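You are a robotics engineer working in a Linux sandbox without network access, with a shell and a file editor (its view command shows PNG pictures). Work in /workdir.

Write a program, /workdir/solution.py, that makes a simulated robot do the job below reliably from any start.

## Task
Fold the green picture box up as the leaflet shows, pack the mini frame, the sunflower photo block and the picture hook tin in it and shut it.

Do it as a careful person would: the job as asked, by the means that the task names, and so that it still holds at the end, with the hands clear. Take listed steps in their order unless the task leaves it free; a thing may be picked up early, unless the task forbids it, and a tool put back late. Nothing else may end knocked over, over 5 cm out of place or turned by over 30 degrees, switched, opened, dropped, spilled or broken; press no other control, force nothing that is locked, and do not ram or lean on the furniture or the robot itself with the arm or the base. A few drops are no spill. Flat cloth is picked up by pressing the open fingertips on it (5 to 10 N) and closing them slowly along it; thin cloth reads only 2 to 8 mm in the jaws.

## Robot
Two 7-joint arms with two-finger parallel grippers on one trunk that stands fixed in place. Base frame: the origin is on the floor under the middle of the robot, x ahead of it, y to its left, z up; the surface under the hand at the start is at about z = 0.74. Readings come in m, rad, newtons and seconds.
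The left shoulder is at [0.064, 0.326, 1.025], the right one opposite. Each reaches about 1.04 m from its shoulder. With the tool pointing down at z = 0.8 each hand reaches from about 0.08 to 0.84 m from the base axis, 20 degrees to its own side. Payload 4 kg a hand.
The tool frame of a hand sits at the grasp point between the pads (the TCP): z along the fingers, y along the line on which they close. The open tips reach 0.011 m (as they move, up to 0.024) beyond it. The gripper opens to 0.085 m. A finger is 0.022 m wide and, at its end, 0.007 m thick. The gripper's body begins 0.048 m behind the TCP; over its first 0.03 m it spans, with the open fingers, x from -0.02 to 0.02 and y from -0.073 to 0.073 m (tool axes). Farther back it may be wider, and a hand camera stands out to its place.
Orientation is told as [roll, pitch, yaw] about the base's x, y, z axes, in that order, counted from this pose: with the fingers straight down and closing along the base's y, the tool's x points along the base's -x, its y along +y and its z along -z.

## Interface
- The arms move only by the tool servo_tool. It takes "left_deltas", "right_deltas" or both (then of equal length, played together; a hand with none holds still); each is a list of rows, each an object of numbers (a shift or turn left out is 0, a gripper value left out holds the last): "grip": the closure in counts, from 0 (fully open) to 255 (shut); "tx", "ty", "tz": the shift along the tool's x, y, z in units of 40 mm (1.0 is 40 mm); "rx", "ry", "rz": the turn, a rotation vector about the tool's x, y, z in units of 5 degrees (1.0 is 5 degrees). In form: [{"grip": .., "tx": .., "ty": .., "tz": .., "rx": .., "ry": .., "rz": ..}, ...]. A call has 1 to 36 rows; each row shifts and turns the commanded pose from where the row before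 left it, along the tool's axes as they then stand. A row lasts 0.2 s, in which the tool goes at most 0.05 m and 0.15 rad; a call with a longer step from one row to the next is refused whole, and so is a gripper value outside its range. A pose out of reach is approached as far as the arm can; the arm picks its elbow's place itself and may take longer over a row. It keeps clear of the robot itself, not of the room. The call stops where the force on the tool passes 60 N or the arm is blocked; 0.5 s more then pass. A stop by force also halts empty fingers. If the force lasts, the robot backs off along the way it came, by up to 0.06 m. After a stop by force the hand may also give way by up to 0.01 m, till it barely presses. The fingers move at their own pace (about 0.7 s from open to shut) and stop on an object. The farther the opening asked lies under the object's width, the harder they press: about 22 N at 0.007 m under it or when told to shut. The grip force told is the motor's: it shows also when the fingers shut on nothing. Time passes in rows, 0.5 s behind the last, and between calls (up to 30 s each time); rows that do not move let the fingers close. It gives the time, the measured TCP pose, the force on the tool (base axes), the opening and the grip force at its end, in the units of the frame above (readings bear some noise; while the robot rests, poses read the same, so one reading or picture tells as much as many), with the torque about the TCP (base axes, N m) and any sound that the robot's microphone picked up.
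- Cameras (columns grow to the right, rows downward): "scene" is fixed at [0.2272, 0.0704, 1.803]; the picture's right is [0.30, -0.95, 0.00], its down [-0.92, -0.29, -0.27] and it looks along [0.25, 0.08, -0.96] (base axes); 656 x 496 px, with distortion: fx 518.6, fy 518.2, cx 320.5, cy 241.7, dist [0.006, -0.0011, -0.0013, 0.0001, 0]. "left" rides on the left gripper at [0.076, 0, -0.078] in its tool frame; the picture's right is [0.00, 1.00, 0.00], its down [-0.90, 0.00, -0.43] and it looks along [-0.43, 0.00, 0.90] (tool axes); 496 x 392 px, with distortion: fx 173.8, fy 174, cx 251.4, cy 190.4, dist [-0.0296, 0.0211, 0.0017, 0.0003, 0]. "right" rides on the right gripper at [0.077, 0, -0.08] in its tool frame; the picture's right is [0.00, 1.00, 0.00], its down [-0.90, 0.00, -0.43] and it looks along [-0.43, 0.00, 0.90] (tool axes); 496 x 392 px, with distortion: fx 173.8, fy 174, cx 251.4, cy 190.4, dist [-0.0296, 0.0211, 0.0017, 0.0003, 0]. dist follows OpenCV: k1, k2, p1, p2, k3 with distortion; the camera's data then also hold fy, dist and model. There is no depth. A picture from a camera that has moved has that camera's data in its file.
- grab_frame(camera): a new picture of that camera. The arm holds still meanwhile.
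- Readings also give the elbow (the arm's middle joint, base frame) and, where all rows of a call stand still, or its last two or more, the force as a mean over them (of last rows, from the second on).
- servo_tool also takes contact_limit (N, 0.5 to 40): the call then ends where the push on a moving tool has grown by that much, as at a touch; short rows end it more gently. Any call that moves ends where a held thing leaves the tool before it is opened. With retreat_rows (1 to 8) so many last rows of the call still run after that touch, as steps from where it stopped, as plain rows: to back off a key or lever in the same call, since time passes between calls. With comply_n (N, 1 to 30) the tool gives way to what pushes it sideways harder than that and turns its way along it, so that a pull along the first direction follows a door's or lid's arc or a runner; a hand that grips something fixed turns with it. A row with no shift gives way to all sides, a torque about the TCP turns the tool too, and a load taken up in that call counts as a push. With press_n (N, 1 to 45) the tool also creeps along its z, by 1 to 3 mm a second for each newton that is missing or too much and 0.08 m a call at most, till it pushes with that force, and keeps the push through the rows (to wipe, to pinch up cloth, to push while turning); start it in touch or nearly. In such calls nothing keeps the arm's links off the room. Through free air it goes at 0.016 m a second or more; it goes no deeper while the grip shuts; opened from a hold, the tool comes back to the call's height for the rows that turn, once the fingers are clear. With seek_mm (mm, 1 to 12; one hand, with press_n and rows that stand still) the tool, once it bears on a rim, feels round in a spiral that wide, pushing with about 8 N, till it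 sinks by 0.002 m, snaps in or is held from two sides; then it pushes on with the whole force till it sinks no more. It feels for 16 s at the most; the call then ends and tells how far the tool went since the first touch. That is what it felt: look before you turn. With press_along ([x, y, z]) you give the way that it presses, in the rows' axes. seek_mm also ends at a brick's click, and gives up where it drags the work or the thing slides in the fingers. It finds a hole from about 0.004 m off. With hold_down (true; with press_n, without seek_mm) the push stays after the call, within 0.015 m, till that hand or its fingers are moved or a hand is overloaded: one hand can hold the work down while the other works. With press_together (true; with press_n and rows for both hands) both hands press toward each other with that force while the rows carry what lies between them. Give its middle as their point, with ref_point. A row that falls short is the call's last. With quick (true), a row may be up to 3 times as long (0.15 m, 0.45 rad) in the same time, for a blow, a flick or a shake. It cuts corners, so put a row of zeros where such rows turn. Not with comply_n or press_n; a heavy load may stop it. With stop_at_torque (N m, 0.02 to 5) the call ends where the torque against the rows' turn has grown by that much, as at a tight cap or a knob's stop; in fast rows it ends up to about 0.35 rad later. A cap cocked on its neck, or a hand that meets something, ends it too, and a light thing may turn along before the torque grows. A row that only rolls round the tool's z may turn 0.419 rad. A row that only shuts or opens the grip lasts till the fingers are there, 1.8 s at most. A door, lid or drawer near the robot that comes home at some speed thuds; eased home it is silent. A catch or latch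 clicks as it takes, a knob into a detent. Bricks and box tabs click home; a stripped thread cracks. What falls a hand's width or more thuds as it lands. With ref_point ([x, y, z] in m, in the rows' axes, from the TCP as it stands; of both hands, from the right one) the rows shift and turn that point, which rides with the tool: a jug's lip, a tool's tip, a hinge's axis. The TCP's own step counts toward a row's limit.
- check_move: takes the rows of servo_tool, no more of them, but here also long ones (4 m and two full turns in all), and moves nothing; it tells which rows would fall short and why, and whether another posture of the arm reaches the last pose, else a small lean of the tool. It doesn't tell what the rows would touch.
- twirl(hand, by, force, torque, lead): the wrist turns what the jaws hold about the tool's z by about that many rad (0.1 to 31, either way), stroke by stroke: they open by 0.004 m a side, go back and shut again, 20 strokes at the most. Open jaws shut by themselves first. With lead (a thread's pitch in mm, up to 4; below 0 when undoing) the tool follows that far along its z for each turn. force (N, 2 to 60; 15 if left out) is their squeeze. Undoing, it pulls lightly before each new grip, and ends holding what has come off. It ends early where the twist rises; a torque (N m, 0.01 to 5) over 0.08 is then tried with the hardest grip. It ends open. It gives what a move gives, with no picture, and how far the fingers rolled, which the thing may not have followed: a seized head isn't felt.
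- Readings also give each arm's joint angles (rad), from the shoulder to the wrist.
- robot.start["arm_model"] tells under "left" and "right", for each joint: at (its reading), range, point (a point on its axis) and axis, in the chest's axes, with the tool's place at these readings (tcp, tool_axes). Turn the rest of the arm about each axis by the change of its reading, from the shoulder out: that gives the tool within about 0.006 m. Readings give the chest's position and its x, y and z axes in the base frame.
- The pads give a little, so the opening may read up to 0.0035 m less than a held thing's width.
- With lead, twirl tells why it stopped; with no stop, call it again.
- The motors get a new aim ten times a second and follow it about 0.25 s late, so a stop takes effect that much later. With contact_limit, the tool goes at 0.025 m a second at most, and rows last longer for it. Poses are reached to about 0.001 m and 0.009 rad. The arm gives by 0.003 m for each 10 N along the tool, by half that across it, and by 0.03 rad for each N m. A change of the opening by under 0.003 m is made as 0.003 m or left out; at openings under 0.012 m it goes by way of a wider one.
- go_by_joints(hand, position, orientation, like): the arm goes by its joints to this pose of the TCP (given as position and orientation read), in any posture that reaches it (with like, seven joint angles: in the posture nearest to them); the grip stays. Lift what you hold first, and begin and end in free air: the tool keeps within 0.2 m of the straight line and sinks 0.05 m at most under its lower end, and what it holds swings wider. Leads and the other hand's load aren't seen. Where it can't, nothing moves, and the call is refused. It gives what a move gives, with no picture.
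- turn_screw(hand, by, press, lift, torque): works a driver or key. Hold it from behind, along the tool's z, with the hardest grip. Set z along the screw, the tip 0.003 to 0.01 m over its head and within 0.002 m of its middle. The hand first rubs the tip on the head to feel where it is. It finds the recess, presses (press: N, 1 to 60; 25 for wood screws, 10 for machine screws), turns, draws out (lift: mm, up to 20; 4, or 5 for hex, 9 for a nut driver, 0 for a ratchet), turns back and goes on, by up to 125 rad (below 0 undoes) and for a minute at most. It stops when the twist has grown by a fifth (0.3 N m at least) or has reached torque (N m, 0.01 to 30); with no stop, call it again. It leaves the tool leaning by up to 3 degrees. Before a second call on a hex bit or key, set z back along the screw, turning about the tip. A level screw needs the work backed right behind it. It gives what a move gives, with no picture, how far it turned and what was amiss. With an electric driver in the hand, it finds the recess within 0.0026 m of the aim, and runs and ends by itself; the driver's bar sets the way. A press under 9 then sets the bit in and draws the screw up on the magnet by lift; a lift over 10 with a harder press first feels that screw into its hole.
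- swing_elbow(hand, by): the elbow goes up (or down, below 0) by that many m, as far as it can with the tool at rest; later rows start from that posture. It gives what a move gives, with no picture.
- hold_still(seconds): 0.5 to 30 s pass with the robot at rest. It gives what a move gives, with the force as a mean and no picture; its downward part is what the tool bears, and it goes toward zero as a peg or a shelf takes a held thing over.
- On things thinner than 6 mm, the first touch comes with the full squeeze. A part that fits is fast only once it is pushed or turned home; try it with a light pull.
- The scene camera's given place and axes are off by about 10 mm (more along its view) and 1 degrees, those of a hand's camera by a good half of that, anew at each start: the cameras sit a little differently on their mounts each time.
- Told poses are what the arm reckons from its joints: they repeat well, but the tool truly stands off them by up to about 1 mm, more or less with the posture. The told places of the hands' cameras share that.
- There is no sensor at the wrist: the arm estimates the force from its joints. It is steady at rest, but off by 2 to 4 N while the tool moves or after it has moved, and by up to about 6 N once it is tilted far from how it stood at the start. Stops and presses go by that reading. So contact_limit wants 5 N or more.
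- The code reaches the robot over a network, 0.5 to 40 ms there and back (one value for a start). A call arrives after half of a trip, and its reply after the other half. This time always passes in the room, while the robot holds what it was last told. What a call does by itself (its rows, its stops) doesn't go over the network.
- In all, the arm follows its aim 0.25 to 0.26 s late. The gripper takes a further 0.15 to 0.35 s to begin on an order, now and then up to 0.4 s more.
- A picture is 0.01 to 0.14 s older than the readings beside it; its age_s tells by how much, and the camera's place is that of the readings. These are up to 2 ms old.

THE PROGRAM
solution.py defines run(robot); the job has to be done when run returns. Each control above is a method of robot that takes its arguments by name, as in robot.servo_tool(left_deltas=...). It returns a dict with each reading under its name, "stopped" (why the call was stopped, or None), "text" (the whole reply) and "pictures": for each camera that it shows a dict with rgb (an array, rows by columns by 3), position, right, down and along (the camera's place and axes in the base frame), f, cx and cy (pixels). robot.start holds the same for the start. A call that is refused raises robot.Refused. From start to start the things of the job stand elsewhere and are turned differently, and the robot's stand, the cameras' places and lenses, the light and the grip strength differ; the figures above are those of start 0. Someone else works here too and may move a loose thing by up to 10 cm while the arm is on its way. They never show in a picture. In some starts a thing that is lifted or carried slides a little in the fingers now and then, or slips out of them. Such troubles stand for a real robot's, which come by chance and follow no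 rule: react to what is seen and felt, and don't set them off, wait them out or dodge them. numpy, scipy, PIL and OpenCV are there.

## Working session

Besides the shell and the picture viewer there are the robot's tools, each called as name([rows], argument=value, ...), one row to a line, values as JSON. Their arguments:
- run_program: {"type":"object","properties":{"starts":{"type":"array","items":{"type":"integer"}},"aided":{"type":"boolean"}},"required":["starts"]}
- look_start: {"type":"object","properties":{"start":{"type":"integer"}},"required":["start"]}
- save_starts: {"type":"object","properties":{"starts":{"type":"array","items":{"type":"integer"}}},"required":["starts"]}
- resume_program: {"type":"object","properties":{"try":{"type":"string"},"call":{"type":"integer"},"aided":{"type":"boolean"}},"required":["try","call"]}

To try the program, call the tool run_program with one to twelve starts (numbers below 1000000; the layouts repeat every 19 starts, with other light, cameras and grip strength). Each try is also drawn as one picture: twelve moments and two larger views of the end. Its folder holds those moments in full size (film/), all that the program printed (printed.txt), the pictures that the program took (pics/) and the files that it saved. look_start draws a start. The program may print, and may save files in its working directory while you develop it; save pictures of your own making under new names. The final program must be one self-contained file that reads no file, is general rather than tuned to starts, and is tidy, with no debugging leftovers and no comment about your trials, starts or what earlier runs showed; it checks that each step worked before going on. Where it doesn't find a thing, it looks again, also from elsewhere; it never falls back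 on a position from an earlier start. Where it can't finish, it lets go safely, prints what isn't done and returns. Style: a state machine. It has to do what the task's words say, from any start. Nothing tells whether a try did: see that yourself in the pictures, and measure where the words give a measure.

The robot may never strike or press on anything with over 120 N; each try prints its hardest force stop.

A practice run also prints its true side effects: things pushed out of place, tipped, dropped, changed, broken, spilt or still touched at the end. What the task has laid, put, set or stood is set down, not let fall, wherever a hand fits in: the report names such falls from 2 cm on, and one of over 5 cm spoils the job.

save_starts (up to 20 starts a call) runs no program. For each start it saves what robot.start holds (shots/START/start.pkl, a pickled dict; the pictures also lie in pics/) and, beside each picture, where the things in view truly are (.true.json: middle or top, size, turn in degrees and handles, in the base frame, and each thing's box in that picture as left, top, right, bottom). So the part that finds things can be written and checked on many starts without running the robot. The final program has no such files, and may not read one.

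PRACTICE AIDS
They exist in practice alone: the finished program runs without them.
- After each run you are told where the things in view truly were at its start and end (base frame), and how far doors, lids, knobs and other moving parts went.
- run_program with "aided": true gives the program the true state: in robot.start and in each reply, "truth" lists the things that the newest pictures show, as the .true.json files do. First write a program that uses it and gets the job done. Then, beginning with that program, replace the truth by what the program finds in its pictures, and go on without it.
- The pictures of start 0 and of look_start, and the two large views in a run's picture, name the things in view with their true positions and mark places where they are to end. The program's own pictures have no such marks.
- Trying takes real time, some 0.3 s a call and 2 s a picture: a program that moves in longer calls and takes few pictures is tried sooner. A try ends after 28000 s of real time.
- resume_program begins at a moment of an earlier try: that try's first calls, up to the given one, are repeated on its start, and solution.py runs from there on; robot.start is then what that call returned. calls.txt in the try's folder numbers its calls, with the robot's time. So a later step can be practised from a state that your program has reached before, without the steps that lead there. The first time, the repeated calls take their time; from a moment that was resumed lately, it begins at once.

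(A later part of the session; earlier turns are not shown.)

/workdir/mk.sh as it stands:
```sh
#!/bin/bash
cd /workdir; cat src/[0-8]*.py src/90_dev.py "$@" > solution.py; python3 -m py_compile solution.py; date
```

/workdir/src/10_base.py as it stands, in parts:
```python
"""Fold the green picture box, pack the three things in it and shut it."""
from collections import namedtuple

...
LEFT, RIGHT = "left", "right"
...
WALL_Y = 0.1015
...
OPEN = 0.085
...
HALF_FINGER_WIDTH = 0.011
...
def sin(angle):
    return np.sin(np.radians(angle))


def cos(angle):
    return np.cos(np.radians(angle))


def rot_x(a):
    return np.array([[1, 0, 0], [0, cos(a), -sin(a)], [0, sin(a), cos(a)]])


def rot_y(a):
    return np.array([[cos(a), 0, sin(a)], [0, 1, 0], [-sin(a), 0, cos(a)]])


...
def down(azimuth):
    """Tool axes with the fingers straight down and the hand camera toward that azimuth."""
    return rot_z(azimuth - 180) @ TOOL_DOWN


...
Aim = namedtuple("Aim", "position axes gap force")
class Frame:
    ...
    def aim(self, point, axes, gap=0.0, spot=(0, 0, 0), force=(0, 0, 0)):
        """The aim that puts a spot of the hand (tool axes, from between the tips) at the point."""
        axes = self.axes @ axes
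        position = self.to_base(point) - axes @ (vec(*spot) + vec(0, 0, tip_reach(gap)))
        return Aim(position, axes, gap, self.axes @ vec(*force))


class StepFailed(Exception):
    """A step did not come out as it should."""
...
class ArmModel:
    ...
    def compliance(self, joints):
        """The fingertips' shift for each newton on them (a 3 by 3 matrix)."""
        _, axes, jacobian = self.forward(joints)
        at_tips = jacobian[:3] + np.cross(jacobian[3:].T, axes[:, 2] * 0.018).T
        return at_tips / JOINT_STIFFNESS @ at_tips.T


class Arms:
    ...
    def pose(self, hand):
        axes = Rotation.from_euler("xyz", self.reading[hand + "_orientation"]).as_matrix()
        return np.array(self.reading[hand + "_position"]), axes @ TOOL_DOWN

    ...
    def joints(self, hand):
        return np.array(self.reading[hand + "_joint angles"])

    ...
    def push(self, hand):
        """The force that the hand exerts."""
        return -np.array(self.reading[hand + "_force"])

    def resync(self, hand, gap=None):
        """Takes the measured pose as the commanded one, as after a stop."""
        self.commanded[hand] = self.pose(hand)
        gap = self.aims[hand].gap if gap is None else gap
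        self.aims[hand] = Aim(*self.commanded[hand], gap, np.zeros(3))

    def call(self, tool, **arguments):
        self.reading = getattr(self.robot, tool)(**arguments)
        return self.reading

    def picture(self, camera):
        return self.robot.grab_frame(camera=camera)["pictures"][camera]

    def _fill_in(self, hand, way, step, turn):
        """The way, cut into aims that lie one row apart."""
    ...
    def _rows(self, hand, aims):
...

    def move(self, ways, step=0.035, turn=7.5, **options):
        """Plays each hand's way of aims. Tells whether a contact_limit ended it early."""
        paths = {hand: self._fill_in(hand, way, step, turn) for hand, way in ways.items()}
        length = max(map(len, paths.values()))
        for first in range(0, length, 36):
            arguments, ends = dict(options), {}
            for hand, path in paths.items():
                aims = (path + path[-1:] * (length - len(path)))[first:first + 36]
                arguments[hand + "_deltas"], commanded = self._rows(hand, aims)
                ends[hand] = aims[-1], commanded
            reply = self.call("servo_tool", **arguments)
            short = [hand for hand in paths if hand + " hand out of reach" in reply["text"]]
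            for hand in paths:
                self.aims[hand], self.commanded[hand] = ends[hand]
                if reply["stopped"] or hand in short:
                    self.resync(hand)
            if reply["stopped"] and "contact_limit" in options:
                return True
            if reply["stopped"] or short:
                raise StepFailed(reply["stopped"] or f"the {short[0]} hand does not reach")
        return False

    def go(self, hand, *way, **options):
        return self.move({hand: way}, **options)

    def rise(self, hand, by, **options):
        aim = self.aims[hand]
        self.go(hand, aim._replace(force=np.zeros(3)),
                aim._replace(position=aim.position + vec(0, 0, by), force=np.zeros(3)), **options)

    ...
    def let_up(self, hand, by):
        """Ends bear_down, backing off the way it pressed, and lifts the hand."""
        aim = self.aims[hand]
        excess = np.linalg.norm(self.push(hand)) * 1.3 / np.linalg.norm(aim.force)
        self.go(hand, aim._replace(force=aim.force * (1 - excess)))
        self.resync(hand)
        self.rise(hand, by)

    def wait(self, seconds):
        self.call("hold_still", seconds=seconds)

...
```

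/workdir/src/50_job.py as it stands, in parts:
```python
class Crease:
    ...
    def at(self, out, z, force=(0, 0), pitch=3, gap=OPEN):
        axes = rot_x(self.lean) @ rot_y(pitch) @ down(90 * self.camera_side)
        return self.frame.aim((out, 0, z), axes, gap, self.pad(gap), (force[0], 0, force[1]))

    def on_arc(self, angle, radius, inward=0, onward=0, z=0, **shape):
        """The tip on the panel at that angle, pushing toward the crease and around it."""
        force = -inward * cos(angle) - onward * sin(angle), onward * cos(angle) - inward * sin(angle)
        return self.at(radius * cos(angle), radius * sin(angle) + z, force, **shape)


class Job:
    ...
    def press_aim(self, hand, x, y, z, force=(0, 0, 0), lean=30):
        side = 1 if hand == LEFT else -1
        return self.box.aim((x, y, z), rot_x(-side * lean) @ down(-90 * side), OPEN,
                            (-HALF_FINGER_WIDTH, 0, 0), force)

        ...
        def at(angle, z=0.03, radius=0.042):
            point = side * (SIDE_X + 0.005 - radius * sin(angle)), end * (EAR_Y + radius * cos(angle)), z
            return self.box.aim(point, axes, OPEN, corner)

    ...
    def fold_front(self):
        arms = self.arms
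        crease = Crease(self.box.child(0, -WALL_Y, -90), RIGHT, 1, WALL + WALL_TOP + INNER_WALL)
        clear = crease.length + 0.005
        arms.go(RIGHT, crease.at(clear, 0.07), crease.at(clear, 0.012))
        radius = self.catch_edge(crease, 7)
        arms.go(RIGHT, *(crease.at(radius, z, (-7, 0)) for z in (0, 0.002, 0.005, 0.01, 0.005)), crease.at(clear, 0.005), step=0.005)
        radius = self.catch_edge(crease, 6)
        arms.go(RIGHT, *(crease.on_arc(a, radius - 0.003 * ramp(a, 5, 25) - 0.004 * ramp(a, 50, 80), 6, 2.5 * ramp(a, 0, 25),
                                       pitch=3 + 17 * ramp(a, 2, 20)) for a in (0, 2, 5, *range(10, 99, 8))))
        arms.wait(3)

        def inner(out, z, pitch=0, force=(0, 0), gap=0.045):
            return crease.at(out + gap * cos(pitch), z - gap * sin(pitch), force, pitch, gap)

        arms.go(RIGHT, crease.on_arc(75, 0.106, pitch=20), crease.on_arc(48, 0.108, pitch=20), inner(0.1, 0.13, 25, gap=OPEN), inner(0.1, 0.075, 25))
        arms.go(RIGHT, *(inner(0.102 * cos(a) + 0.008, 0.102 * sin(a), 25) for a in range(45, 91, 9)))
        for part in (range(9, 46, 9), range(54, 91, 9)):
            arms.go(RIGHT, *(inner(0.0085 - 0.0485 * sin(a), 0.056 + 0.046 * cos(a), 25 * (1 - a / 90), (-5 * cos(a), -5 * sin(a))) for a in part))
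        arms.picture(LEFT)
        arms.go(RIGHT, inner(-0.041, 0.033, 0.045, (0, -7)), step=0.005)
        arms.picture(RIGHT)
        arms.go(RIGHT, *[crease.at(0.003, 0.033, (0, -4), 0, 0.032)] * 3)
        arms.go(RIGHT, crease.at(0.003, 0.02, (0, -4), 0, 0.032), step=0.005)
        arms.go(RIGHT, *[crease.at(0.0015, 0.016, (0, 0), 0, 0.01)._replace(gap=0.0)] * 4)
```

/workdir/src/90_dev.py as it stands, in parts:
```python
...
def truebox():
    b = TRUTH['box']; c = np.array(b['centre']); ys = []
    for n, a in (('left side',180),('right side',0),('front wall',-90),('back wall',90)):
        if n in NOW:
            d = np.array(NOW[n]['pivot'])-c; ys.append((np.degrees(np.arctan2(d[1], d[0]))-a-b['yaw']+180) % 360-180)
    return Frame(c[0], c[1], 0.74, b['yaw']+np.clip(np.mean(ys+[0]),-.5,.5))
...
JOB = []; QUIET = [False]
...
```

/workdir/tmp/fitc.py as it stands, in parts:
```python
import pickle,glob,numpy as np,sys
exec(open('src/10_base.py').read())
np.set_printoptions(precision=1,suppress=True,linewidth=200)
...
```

View /workdir/tmp/a.png

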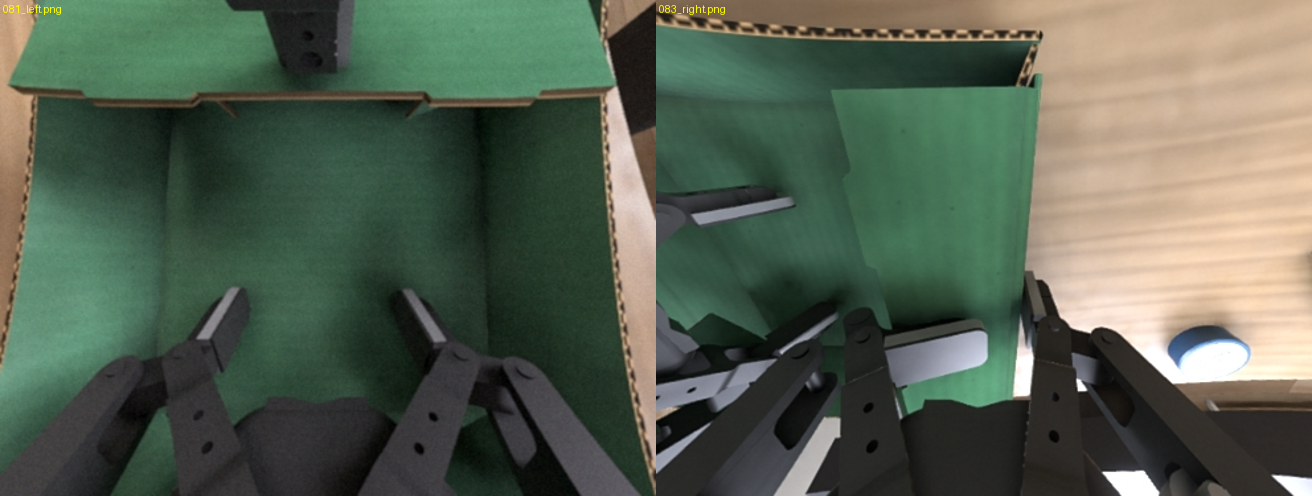

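```bash
cd /workdir && python3 - <<'EOF'
s=open('src/10_base.py').read()
s=s.replace("from collections import namedtuple","import re\nfrom collections import namedtuple")
i=s.index('    def move(self'); k=s.index('    def go(self')
s=s[:i]+'''    def move(self, ways, step=0.035, turn=7.5, **options):
        """Plays each hand's way of aims. Tells whether a contact_limit ended it early."""
        while any(ways.values()):
            paths = {hand: self._fill_in(hand, way, step, turn) for hand, way in ways.items() if way}
            length = min(36, max(map(len, paths.values())))
            arguments, ends = dict(options), {}
            for hand, path in paths.items():
                aims = (path + path[-1:] * length)[:length]
                arguments[hand + "_deltas"], commanded = self._rows(hand, aims)
                ends[hand] = aims[-1], commanded
            reply = self.call("servo_tool", **arguments)
            stopped = reply["stopped"]
            short = [hand for hand in paths if hand + " hand out of reach" in reply["text"]]
            for hand in paths:
                self.aims[hand], self.commanded[hand] = ends[hand]
                if stopped or hand in short:
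                    self.resync(hand)
            if short:
                raise StepFailed(f"the {short[0]} hand does not reach")
            if stopped and "left the tool" in stopped:
                length = int(re.search(r"row (\\d+)", stopped).group(1)) - 1
            elif stopped and "contact_limit" in options:
                return True
            elif stopped:
                raise StepFailed(stopped)
            ways = {hand: path[length:] for hand, path in paths.items()}
        return False

'''+s[k:]
open('src/10_base.py','w').write(s)
s=open('src/50_job.py').read()
i=s.index('        arms.wait(3)')
s=s[:i]+'''        arms.go(RIGHT, crease.on_arc(70, 0.106, pitch=20), crease.on_arc(42, 0.108, pitch=20), crease.at(0.1, 0.115, pitch=20))

    def roll_front(self):
        arms, box = self.arms, self.box

        def roller(y, z, pitch, lean=20, gap=OPEN, force=(0, 0), corner=1):
            return box.aim((-0.034, y - WALL_Y, z), rot_x(pitch) @ rot_y(-lean) @ down(90), gap,
                           (corner * HALF_FINGER_WIDTH, gap / 2, 0), (0, *force))

        def pincer(x, y, z, gap=0.056, force=0):
            return box.aim((x, y, z), down(0), gap, (0, gap / 2, 0), (force, 0, 0))

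        arms.go(RIGHT, roller(-0.11, 0.13, 25), roller(-0.11, 0.062, 25),
                *(roller(-0.1 * cos(a) - 0.002, 0.1 * sin(a), 25) for a in range(40, 91, 10)))
        arms.go(RIGHT, *(roller(0.046 * sin(a) - 0.001, 0.056 + 0.045 * cos(a), 25 * (1 - a / 72), force=(5 * cos(a), -7 * sin(a)))
                         for a in range(9, 73, 9)))
        arms.let_up(LEFT, 0.02)
        arms.go(LEFT, self.press_aim(LEFT, 0, 0.05, 0.085), pincer(0.132, -0.02, 0.085), pincer(0.132, -0.02, 0.042))
        arms.move({LEFT: [pincer(0.108, -0.02, 0.042, force=-4)],
                   RIGHT: [roller(0.043, 0.068, 0, gap=0.06, force=(0, -5))]}, step=0.006)
        arms.go(RIGHT, roller(0.043, 0.056, 0, 14, 0.06, (0, -6), -1), step=0.006)
        arms.picture(LEFT)
        for a in (15, 30, 45):
            arms.go(RIGHT, roller(0.007 + 0.038 * cos(a), 0.0555 - 0.038 * sin(a), 0, 8, 0.06, (-3 * sin(a), -6 * cos(a)), -1), step=0.004)
        arms.go(LEFT, pincer(0.12, -0.02, 0.042), pincer(0.12, -0.02, 0.075), pincer(0.05, -0.11, 0.075), pincer(0.05, -0.11, 0.022))
        arms.picture(LEFT)
        for gap in (0.042, 0.028):
            arms.go(LEFT, *[pincer(0.05, -0.106, 0.02, gap)] * 2)
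        arms.go(LEFT, *[pincer(0.05, -0.103, 0.018, 0.01)._replace(gap=0.0)] * 4)
'''
open('src/50_job.py','w').write(s)
EOF
cat > dev/x.py <<'EOF'
def experiment(robot):
    j = Job(robot); JOB.append(j); a = j.arms; j.box = box = truebox()
    F = a.push(LEFT); p, ax = a.pose(LEFT); a.aims[LEFT] = Aim(p, ax, OPEN, F*0.6); a.commanded[LEFT] = (p + a.models[LEFT].compliance(a.joints(LEFT))@F*0.6, ax)
    j.fold_front()
    j.roll_front()
    a.picture('left'); a.picture('right'); a.picture('scene')
EOF
./mk.sh dev/x.py
```

```text
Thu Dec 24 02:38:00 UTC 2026
```

resume_program(try="019_start0", call=47, aided=true)

```text
start 0: the program ran to its end; ended at 230 s after 27 calls; force stops 0; side effects: picture box front is still touched; picture box inner is still touched; picture box left side is still touched; picture: runs/023_start0/film.png
truly, at the start (base frame, m): green picture box middle [0.552, 0.218, 0.741], turned -10.0 degrees; mini frame middle [0.479, -0.131, 0.748], turned -62.0 degrees; green picture box inside top [0.553, 0.22, 0.743], turned -10.0 degrees; sunflower photo block middle [0.664, -0.159, 0.748], turned -14.0 degrees; picture hook tin middle [0.409, -0.04, 0.748], turned -66.0 degrees; green picture box left side middle [0.431, 0.24, 0.741], turned to 0.0 degrees (shut 90.0, open 0.0); green picture box left back ear middle [0.454, 0.366, 0.741], turned to 0.0 degrees (shut 90.0, open 0.0); green picture box back wall middle [0.575, 0.344, 0.741], turned to -0.0 degrees (shut 90.0, open 0.0); green picture box left front ear middle [0.408, 0.115, 0.741], turned to -0.0 degrees (shut 90.0, open 0.0); green picture box front wall middle [0.529, 0.092, 0.741], turned to -0.0 degrees (shut 90.0, open 0.0); green picture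 box wall top middle [0.524, 0.062, 0.741], turned to -0.0 degrees (shut 90.0, open 0.0); green picture box right side middle [0.673, 0.196, 0.741], turned to 0.0 degrees (shut 90.0, open 0.0); green picture box left lid wing middle [0.487, 0.489, 0.741], turned to 0.0 degrees (shut 90.0, open 0.0); green picture box inner wall middle [0.518, 0.033, 0.741], turned to 0.0 degrees (shut 90.0, open 0.0); green picture box right back ear middle [0.696, 0.321, 0.741], turned to 0.0 degrees (shut 90.0, open 0.0); green picture box lid middle [0.598, 0.465, 0.741], turned to 0.0 degrees (shut 90.0, open 0.0)
truly, at the end (base frame, m): green picture box middle [0.549, 0.2, 0.741], turned -10.0 degrees; mini frame middle [0.479, -0.131, 0.748], turned -62.0 degrees; green picture box inside top [0.549, 0.201, 0.743], turned -10.0 degrees; sunflower photo block middle [0.664, -0.159, 0.748], turned -14.0 degrees; picture hook tin middle [0.397, -0.093, 0.748], turned -65.0 degrees; green picture box wall top middle [0.531, 0.103, 0.794], turned to 97.0 degrees (shut 90.0, open 0.0); green picture box left front ear middle [0.466, 0.115, 0.767], turned to 89.6 degrees (shut 90.0, open 0.0); green picture box inner wall middle [0.533, 0.115, 0.769], turned to 62.0 degrees (shut 90.0, open 0.0); green picture box front wall middle [0.53, 0.099, 0.768], turned to 89.4 degrees (shut 90.0, open 0.0); green picture box left side middle [0.454, 0.217, 0.768], turned to 91.2 degrees (shut 90.0, open 0.0); green picture box right side middle [0.643, 0.182, 0.768], turned to 91.0 degrees (shut 90.0, open 0.0); green picture box left back ear middle [0.501, 0.317, 0.767], turned to 72.7 degrees (shut 90.0, open 0.0); green picture box back wall middle [0.572, 0.326, 0.741], turned to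 0.0 degrees (shut 90.0, open 0.0); green picture box right back ear middle [0.636, 0.294, 0.768], turned to 70.5 degrees (shut 90.0, open 0.0); green picture box leaflet middle [0.857, 0.22, 0.873], turned -99.0 degrees; green picture box left lid wing middle [0.484, 0.471, 0.742], turned to 0.0 degrees (shut 90.0, open 0.0)
truly, parts that move: green picture box left side turns from 90 (shut) to 0 (open) degrees: 0 at the start, 0 to 91.4 on the way, 91.2 at the end; green picture box left back ear turns from 90 (shut) to 0 (open) degrees: 0 at the start, 0 to 73 on the way, 72.7 at the end; green picture box back wall turns from 90 (shut) to 0 (open) degrees: -0 at the start, -0 to 0.1 on the way, 0 at the end; green picture box left front ear turns from 90 (shut) to 0 (open) degrees: -0 at the start, -0 to 117.4 on the way, 89.6 at the end; green picture box front wall turns from 90 (shut) to 0 (open) degrees: -0 at the start, -0 to 95.7 on the way, 89.4 at the end; green picture box wall top turns from 90 (shut) to 0 (open) degrees: -0 at the start, -0 to 99 on the way, 97 at the end; green picture box right side turns from 90 (shut) to 0 (open) degrees: 0 at the start, 0 to 91.4 on the way, 91 at the end; green picture box left lid wing turns from 90 (shut) to 0 (open) degrees: 0 at the start, 0 to 0 on the way, 0 at the end
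LF=117 RF=117 LB=73 RB=71 fw=96 wt=51 iw=13 |l 133.4,6.8,41.6 F2,-1,-1 g56.6
12 217s roll_front:417 box=0.547,0.208,0.741,-9,0 Ls=90 Rs=91 LF=90 RF=90 LB=73 RB=71 fw=90 wt=65 iw=10 |l 108.2,3.6,40.8 F-0,1,-0 g56.6 |r -68.4,-68.7,57.1 F1,2,-2 g60.5
   >> stopped in row 4 (right hand): the held thing left the tool; the commanded pose is now the measured one  [0.948, 0.901, -0.155, 1.297, 0.574, 0.906, 0.01]
13 218s roll_front:417 box=0.547,0.209,0.741,-9,0 Ls=90 Rs=91 LF=90 RF=90 LB=73 RB=71 fw=90 wt=66 iw=10 |l 107.9,3.0,41.1 F-3,1,1 g56.2
14 219s roll_front:419 box=0.547,0.215,0.741,-10,0 Ls=91 Rs=91 LF=90 RF=90 LB=73 RB=71 fw=90 wt=85 iw=10 |r -65.3,-59.9,45.9 F3,3,-5 g61.6
15 pic left roll_front:420 box=0.547,0.215,0.741,-10,0 Ls=91 Rs=91 LF=90 RF=90 LB=73 RB=71 fw=90 wt=85 iw=10
16 220s roll_front:422 box=0.547,0.215,0.741,-10,0 Ls=91 Rs=91 LF=90 RF=90 LB=73 RB=71 fw=90 wt=98 iw=12 |r -65.1,-57.9,39.9 F2,2,-8 g62.0
17 222s roll_front:422 box=0.547,0.215,0.741,-10,0 Ls=91 Rs=91 LF=90 RF=90 LB=73 RB=71 fw=90 wt=99 iw=24 |r -64.8,-59.2,33.4 F3,-1,-10 g61.6
18 223s roll_front:422 box=0.547,0.214,0.741,-10,0 Ls=91 Rs=91 LF=90 RF=90 LB=73 RB=71 fw=90 wt=99 iw=41 |r -65.8,-63.1,25.3 F4,-3,-7 g61.2
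19 225s roll_front:423 box=0.550,0.209,0.742,-10,0 Ls=91 Rs=91 LF=90 RF=90 LB=73 RB=71 fw=90 wt=98 iw=38 |l 102.8,-14.1,75.1 F3,-1,1 g56.6
   >> stopped in row 3 (right hand): the held thing left the tool; the commanded pose is now the measured one  [0.806, 1.014, -0.283, 1.127, 0.442, 0.997, 0.211]
20 227s roll_front:423 box=0.550,0.208,0.741,-10,0 Ls=91 Rs=91 LF=90 RF=90 LB=73 RB=71 fw=90 wt=98 iw=37 |l 46.7,-84.3,22.4 F3,1,-0 g56.6
21 pic left roll_front:424 box=0.550,0.208,0.741,-10,0 Ls=91 Rs=91 LF=90 RF=90 LB=73 RB=71 fw=90 wt=98 iw=37
22 228s roll_front:426 box=0.550,0.206,0.741,-10,0 Ls=91 Rs=91 LF=90 RF=90 LB=73 RB=71 fw=90 wt=98 iw=38 |l 47.1,-84.4,20.7 F1,-1,-3 g42.9
23 229s roll_front:426 box=0.549,0.200,0.741,-10,0 Ls=91 Rs=91 LF=90 RF=90 LB=73 RB=71 fw=90 wt=98 iw=46 |l 47.4,-87.3,22.1 F0,3,-3 g30.8
24 230s roll_front:427 box=0.549,0.200,0.741,-10,0 Ls=91 Rs=91 LF=90 RF=90 LB=73 RB=70 fw=90 wt=97 iw=62 |l 47.2,-92.6,20.0 F1,-0,-3 g21.8
25 pic left experiment:488 box=0.549,0.200,0.741,-10,0 Ls=91 Rs=91 LF=90 RF=90 LB=73 RB=70 fw=89 wt=97 iw=62
26 pic right experiment:488 box=0.549,0.200,0.742,-10,0 Ls=91 Rs=91 LF=90 RF=90 LB=73 RB=70 fw=89 wt=97 iw=62
27 pic scene experiment:488 box=0.549,0.200,0.741,-10,0 Ls=91 Rs=91 LF=90 LB=73 RB=70 fw=89 wt=97 iw=62
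```

```bash
cd /workdir && ls && cat src/10_base.py
```

```text
__pycache__
dev
last.sh
mk.sh
pics
runs
shots
solution.py
src
start0
tmp
"""Fold the green picture box, pack the three things in it and shut it."""
import re
from collections import namedtuple

import cv2
import numpy as np
from scipy.optimize import least_squares
from scipy.spatial.transform import Rotation

LEFT, RIGHT = "left", "right"
HANDS = (LEFT, RIGHT)

# The box's frame lies on the table under the middle of its floor: x runs from the near side
# to the far side, y from the front wall to the back wall. Lengths in m, angles in degrees.
CARD = 0.003
SIDE_X = 0.0965
WALL_Y = 0.1015
EAR_Y = 0.0982
WALL = 0.053
EAR = 0.0585
WALL_TOP = 0.007
INNER_WALL = 0.052
LID = 0.193
WING_X = 0.092
WING = 0.044
FLAP = 0.045

OPEN = 0.085
FINGER = 0.007
HALF_FINGER_WIDTH = 0.011
TOOL_DOWN = np.diag([-1.0, 1.0, -1.0])
JOINT_STIFFNESS = np.array([750.0, 640.0, 800.0, 950.0, 700.0, 700.0, 700.0])
LONGEST_LEAD = 0.031


# ---------------------------------------------------------------- geometry

def vec(*values):
    return np.array(values, float)


def sin(angle):
    return np.sin(np.radians(angle))


def cos(angle):
    return np.cos(np.radians(angle))


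def rot_x(a):
    return np.array([[1, 0, 0], [0, cos(a), -sin(a)], [0, sin(a), cos(a)]])


def rot_y(a):
    return np.array([[cos(a), 0, sin(a)], [0, 1, 0], [-sin(a), 0, cos(a)]])


def rot_z(a):
    return np.array([[cos(a), -sin(a), 0], [sin(a), cos(a), 0], [0, 0, 1]])


def ramp(value, start, end):
    """0 before start, 1 behind end, linear between."""
    return float(np.clip((value - start) / (end - start), 0, 1))


def down(azimuth):
    """Tool axes with the fingers straight down and the hand camera toward that azimuth."""
    return rot_z(azimuth - 180) @ TOOL_DOWN


def tip_reach(gap):
    """How far the fingertips stand beyond the TCP at this opening."""
    return np.sqrt(0.0575 ** 2 - (min(max(gap, 0), OPEN) / 2 - 0.0057) ** 2) - 0.033


# A TCP pose in the base frame, with the opening and the force that the tips are to exert.
Aim = namedtuple("Aim", "position axes gap force")


class Frame:
    """A level frame on the table."""

    def __init__(self, x, y, z, yaw):
        self.origin = vec(x, y, z)
        self.yaw = yaw
        self.axes = rot_z(yaw)

    def to_base(self, points):
        return self.origin + np.asarray(points, float) @ self.axes.T

    def to_local(self, points):
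        return (np.asarray(points, float) - self.origin) @ self.axes

    def child(self, x, y, turn):
        """The frame that lies at (x, y) of this one, turned by that much."""
        return Frame(*self.to_base((x, y, 0)), self.yaw + turn)

    def aim(self, point, axes, gap=0.0, spot=(0, 0, 0), force=(0, 0, 0)):
        """The aim that puts a spot of the hand (tool axes, from between the tips) at the point."""
        axes = self.axes @ axes
        position = self.to_base(point) - axes @ (vec(*spot) + vec(0, 0, tip_reach(gap)))
        return Aim(position, axes, gap, self.axes @ vec(*force))


class StepFailed(Exception):
    """A step did not come out as it should."""


# ---------------------------------------------------------------- arms

class ArmModel:
    """Kinematics of one arm, and how it gives under a load."""

    def __init__(self, model, chest):
        self.zero = np.array(model["at"])
        self.low, self.high = np.array(model["range"]).T
        self.points = np.array(model["point"]) + chest
        axes = np.array(model["axis"])
        self.joint_axes = axes / np.linalg.norm(axes, axis=1, keepdims=True)
        self.tcp = np.array(model["tcp"]) + chest
        self.tool_axes = np.array(model["tool_axes"]).T

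    def forward(self, joints):
        """The TCP's position, its axes and its Jacobian."""
        turn, shift = np.eye(3), np.zeros(3)
        points, axes = [], []
        steps = Rotation.from_rotvec(self.joint_axes * (joints - self.zero)[:, None]).as_matrix()
        for axis, point, step in zip(self.joint_axes, self.points, steps):
            points.append(turn @ point + shift)
            axes.append(turn @ axis)
            shift = shift + turn @ (point - step @ point)
            turn = turn @ step
        tcp = turn @ self.tcp + shift
        jacobian = np.vstack([np.cross(axes, tcp - np.array(points)).T, np.array(axes).T])
        return tcp, turn @ self.tool_axes, jacobian

    def posture(self, aim):
        """Joint angles that reach the aim with the elbow up."""
        reach = aim.position - self.points[0]
        heading = np.arctan2(reach[1], reach[0]) * self.joint_axes[0][2]
        weights = vec(1, 1, 1, 0.3, 0.3, 0.3)
        found = []
        for wrist in (-2.0, 0.0, 2.0):
            joints = vec(heading, 0.5, 0, 1.6, 0, 1.0, wrist)
            for _ in range(40):
                tcp, axes, jacobian = self.forward(joints)
                turn = Rotation.from_matrix(aim.axes @ axes.T).as_rotvec()
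                error = weights * np.r_[aim.position - tcp, turn]
                jacobian = weights[:, None] * jacobian
                jacobian[:, 2] = 0
                step = jacobian.T @ np.linalg.solve(jacobian @ jacobian.T + 1e-4 * np.eye(6), error)
                joints = np.clip(joints + step / max(1, np.abs(step).max() / 0.4), self.low, self.high)
            found.append((np.linalg.norm(error), tuple(joints)))
        return np.array(min(found)[1])

    def compliance(self, joints):
        """The fingertips' shift for each newton on them (a 3 by 3 matrix)."""
        _, axes, jacobian = self.forward(joints)
        at_tips = jacobian[:3] + np.cross(jacobian[3:].T, axes[:, 2] * 0.018).T
        return at_tips / JOINT_STIFFNESS @ at_tips.T


class Arms:
    """Moves the two hands through aims and keeps the newest readings."""

    def __init__(self, robot):
        self.robot = robot
        self.reading = robot.start
        chest = np.array(robot.start["chest position"])
        self.models = {hand: ArmModel(robot.start["arm_model"][hand], chest) for hand in HANDS}
        self.aims, self.commanded = {}, {}
        for hand in HANDS:
            self.resync(hand, self.gap(hand))

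    def pose(self, hand):
        axes = Rotation.from_euler("xyz", self.reading[hand + "_orientation"]).as_matrix()
        return np.array(self.reading[hand + "_position"]), axes @ TOOL_DOWN

    def gap(self, hand):
        return self.reading[hand + "_finger_gap"]

    def joints(self, hand):
        return np.array(self.reading[hand + "_joint angles"])

    def spot(self, hand, spot=(0, 0, 0)):
        """Where a spot of the hand (tool axes, from between the tips) is."""
        position, axes = self.pose(hand)
        return position + axes @ (vec(*spot) + vec(0, 0, tip_reach(self.gap(hand))))

    def push(self, hand):
        """The force that the hand exerts."""
        return -np.array(self.reading[hand + "_force"])

    def resync(self, hand, gap=None):
        """Takes the measured pose as the commanded one, as after a stop."""
        self.commanded[hand] = self.pose(hand)
        gap = self.aims[hand].gap if gap is None else gap
        self.aims[hand] = Aim(*self.commanded[hand], gap, np.zeros(3))

    def call(self, tool, **arguments):
        self.reading = getattr(self.robot, tool)(**arguments)
        return self.reading

    def picture(self, camera):
        return self.robot.grab_frame(camera=camera)["pictures"][camera]

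    def _fill_in(self, hand, way, step, turn):
        """The way, cut into aims that lie one row apart."""
        aims, start = [], self.aims[hand]
        for end in way:
            twist = Rotation.from_matrix(start.axes.T @ end.axes).as_rotvec()
            rows = int(np.ceil(max(np.linalg.norm(end.position - start.position) / step,
                                   np.linalg.norm(twist) / np.radians(turn),
                                   np.linalg.norm(end.force - start.force) / 8.0, 0.5)))
            for part in np.arange(1, rows + 1) / rows:
                aims.append(Aim(start.position + part * (end.position - start.position),
                                start.axes @ Rotation.from_rotvec(part * twist).as_matrix(),
                                end.gap, start.force + part * (end.force - start.force)))
            start = end
        return aims

    def _rows(self, hand, aims):
        give = self.models[hand].compliance(self.joints(hand))
        position, axes = self.commanded[hand]
        rows = []
        for aim in aims:
            lead = give @ aim.force
            goal = aim.position + lead / max(1, np.linalg.norm(lead) / LONGEST_LEAD)
            shift = axes.T @ (goal - position) / 0.04
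            turn = Rotation.from_matrix(axes.T @ aim.axes).as_rotvec(degrees=True) / 5
            grip = np.clip(255 * (1 - aim.gap / OPEN), 0, 255)
            values = map(float, (*shift, *turn, grip))
            rows.append(dict(zip(("tx", "ty", "tz", "rx", "ry", "rz", "grip"), values)))
            position, axes = goal, aim.axes
        return rows, (position, axes)

    def move(self, ways, step=0.035, turn=7.5, **options):
        """Plays each hand's way of aims. Tells whether a contact_limit ended it early."""
        while any(ways.values()):
            paths = {hand: self._fill_in(hand, way, step, turn) for hand, way in ways.items() if way}
            length = min(36, max(map(len, paths.values())))
            arguments, ends = dict(options), {}
            for hand, path in paths.items():
                aims = (path + path[-1:] * length)[:length]
                arguments[hand + "_deltas"], commanded = self._rows(hand, aims)
                ends[hand] = aims[-1], commanded
            reply = self.call("servo_tool", **arguments)
            stopped = reply["stopped"]
            short = [hand for hand in paths if hand + " hand out of reach" in reply["text"]]
            for hand in paths:
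                self.aims[hand], self.commanded[hand] = ends[hand]
                if stopped or hand in short:
                    self.resync(hand)
            if short:
                raise StepFailed(f"the {short[0]} hand does not reach")
            if stopped and "left the tool" in stopped:
                length = int(re.search(r"row (\d+)", stopped).group(1)) - 1
            elif stopped and "contact_limit" in options:
                return True
            elif stopped:
                raise StepFailed(stopped)
            ways = {hand: path[length:] for hand, path in paths.items()}
        return False

    def go(self, hand, *way, **options):
        return self.move({hand: way}, **options)

    def rise(self, hand, by, **options):
        aim = self.aims[hand]
        self.go(hand, aim._replace(force=np.zeros(3)),
                aim._replace(position=aim.position + vec(0, 0, by), force=np.zeros(3)), **options)

    def bear_down(self, hand, aim):
        """Comes down on the aim, builds up its force and keeps it."""
        idle = self.push(hand)
        part = aim.force * min(1, 20 / np.linalg.norm(aim.force))
        self.go(hand, aim._replace(force=np.zeros(3)), aim._replace(force=part), step=0.005)
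        part = part + np.clip(part - (self.push(hand) - idle), -6, 6)
        lead = self.models[hand].compliance(self.joints(hand)) @ part
        along = lead / np.linalg.norm(lead)
        self.go(hand, aim._replace(force=part))
        self.go(hand, *[self.aims[hand]] * 3, press_n=min(float(aim.force @ along), 45.0),
                hold_down=True, press_along=(aim.axes.T @ along).tolist())

    def let_up(self, hand, by):
        """Ends bear_down, backing off the way it pressed, and lifts the hand."""
        aim = self.aims[hand]
        excess = np.linalg.norm(self.push(hand)) * 1.3 / np.linalg.norm(aim.force)
        self.go(hand, aim._replace(force=aim.force * (1 - excess)))
        self.resync(hand)
        self.rise(hand, by)

    def wait(self, seconds):
        self.call("hold_still", seconds=seconds)

    def go_by_joints(self, hand, aim):
        """Goes to the aim and ends with the elbow up."""
        orientation = Rotation.from_matrix(aim.axes @ TOOL_DOWN.T).as_euler("xyz")
        reply = self.call("go_by_joints", hand=hand, position=aim.position.tolist(),
                          orientation=orientation.tolist(),
                          like=self.models[hand].posture(aim).tolist())
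        self.resync(hand)
        if reply["stopped"]:
            raise StepFailed(reply["stopped"])
```

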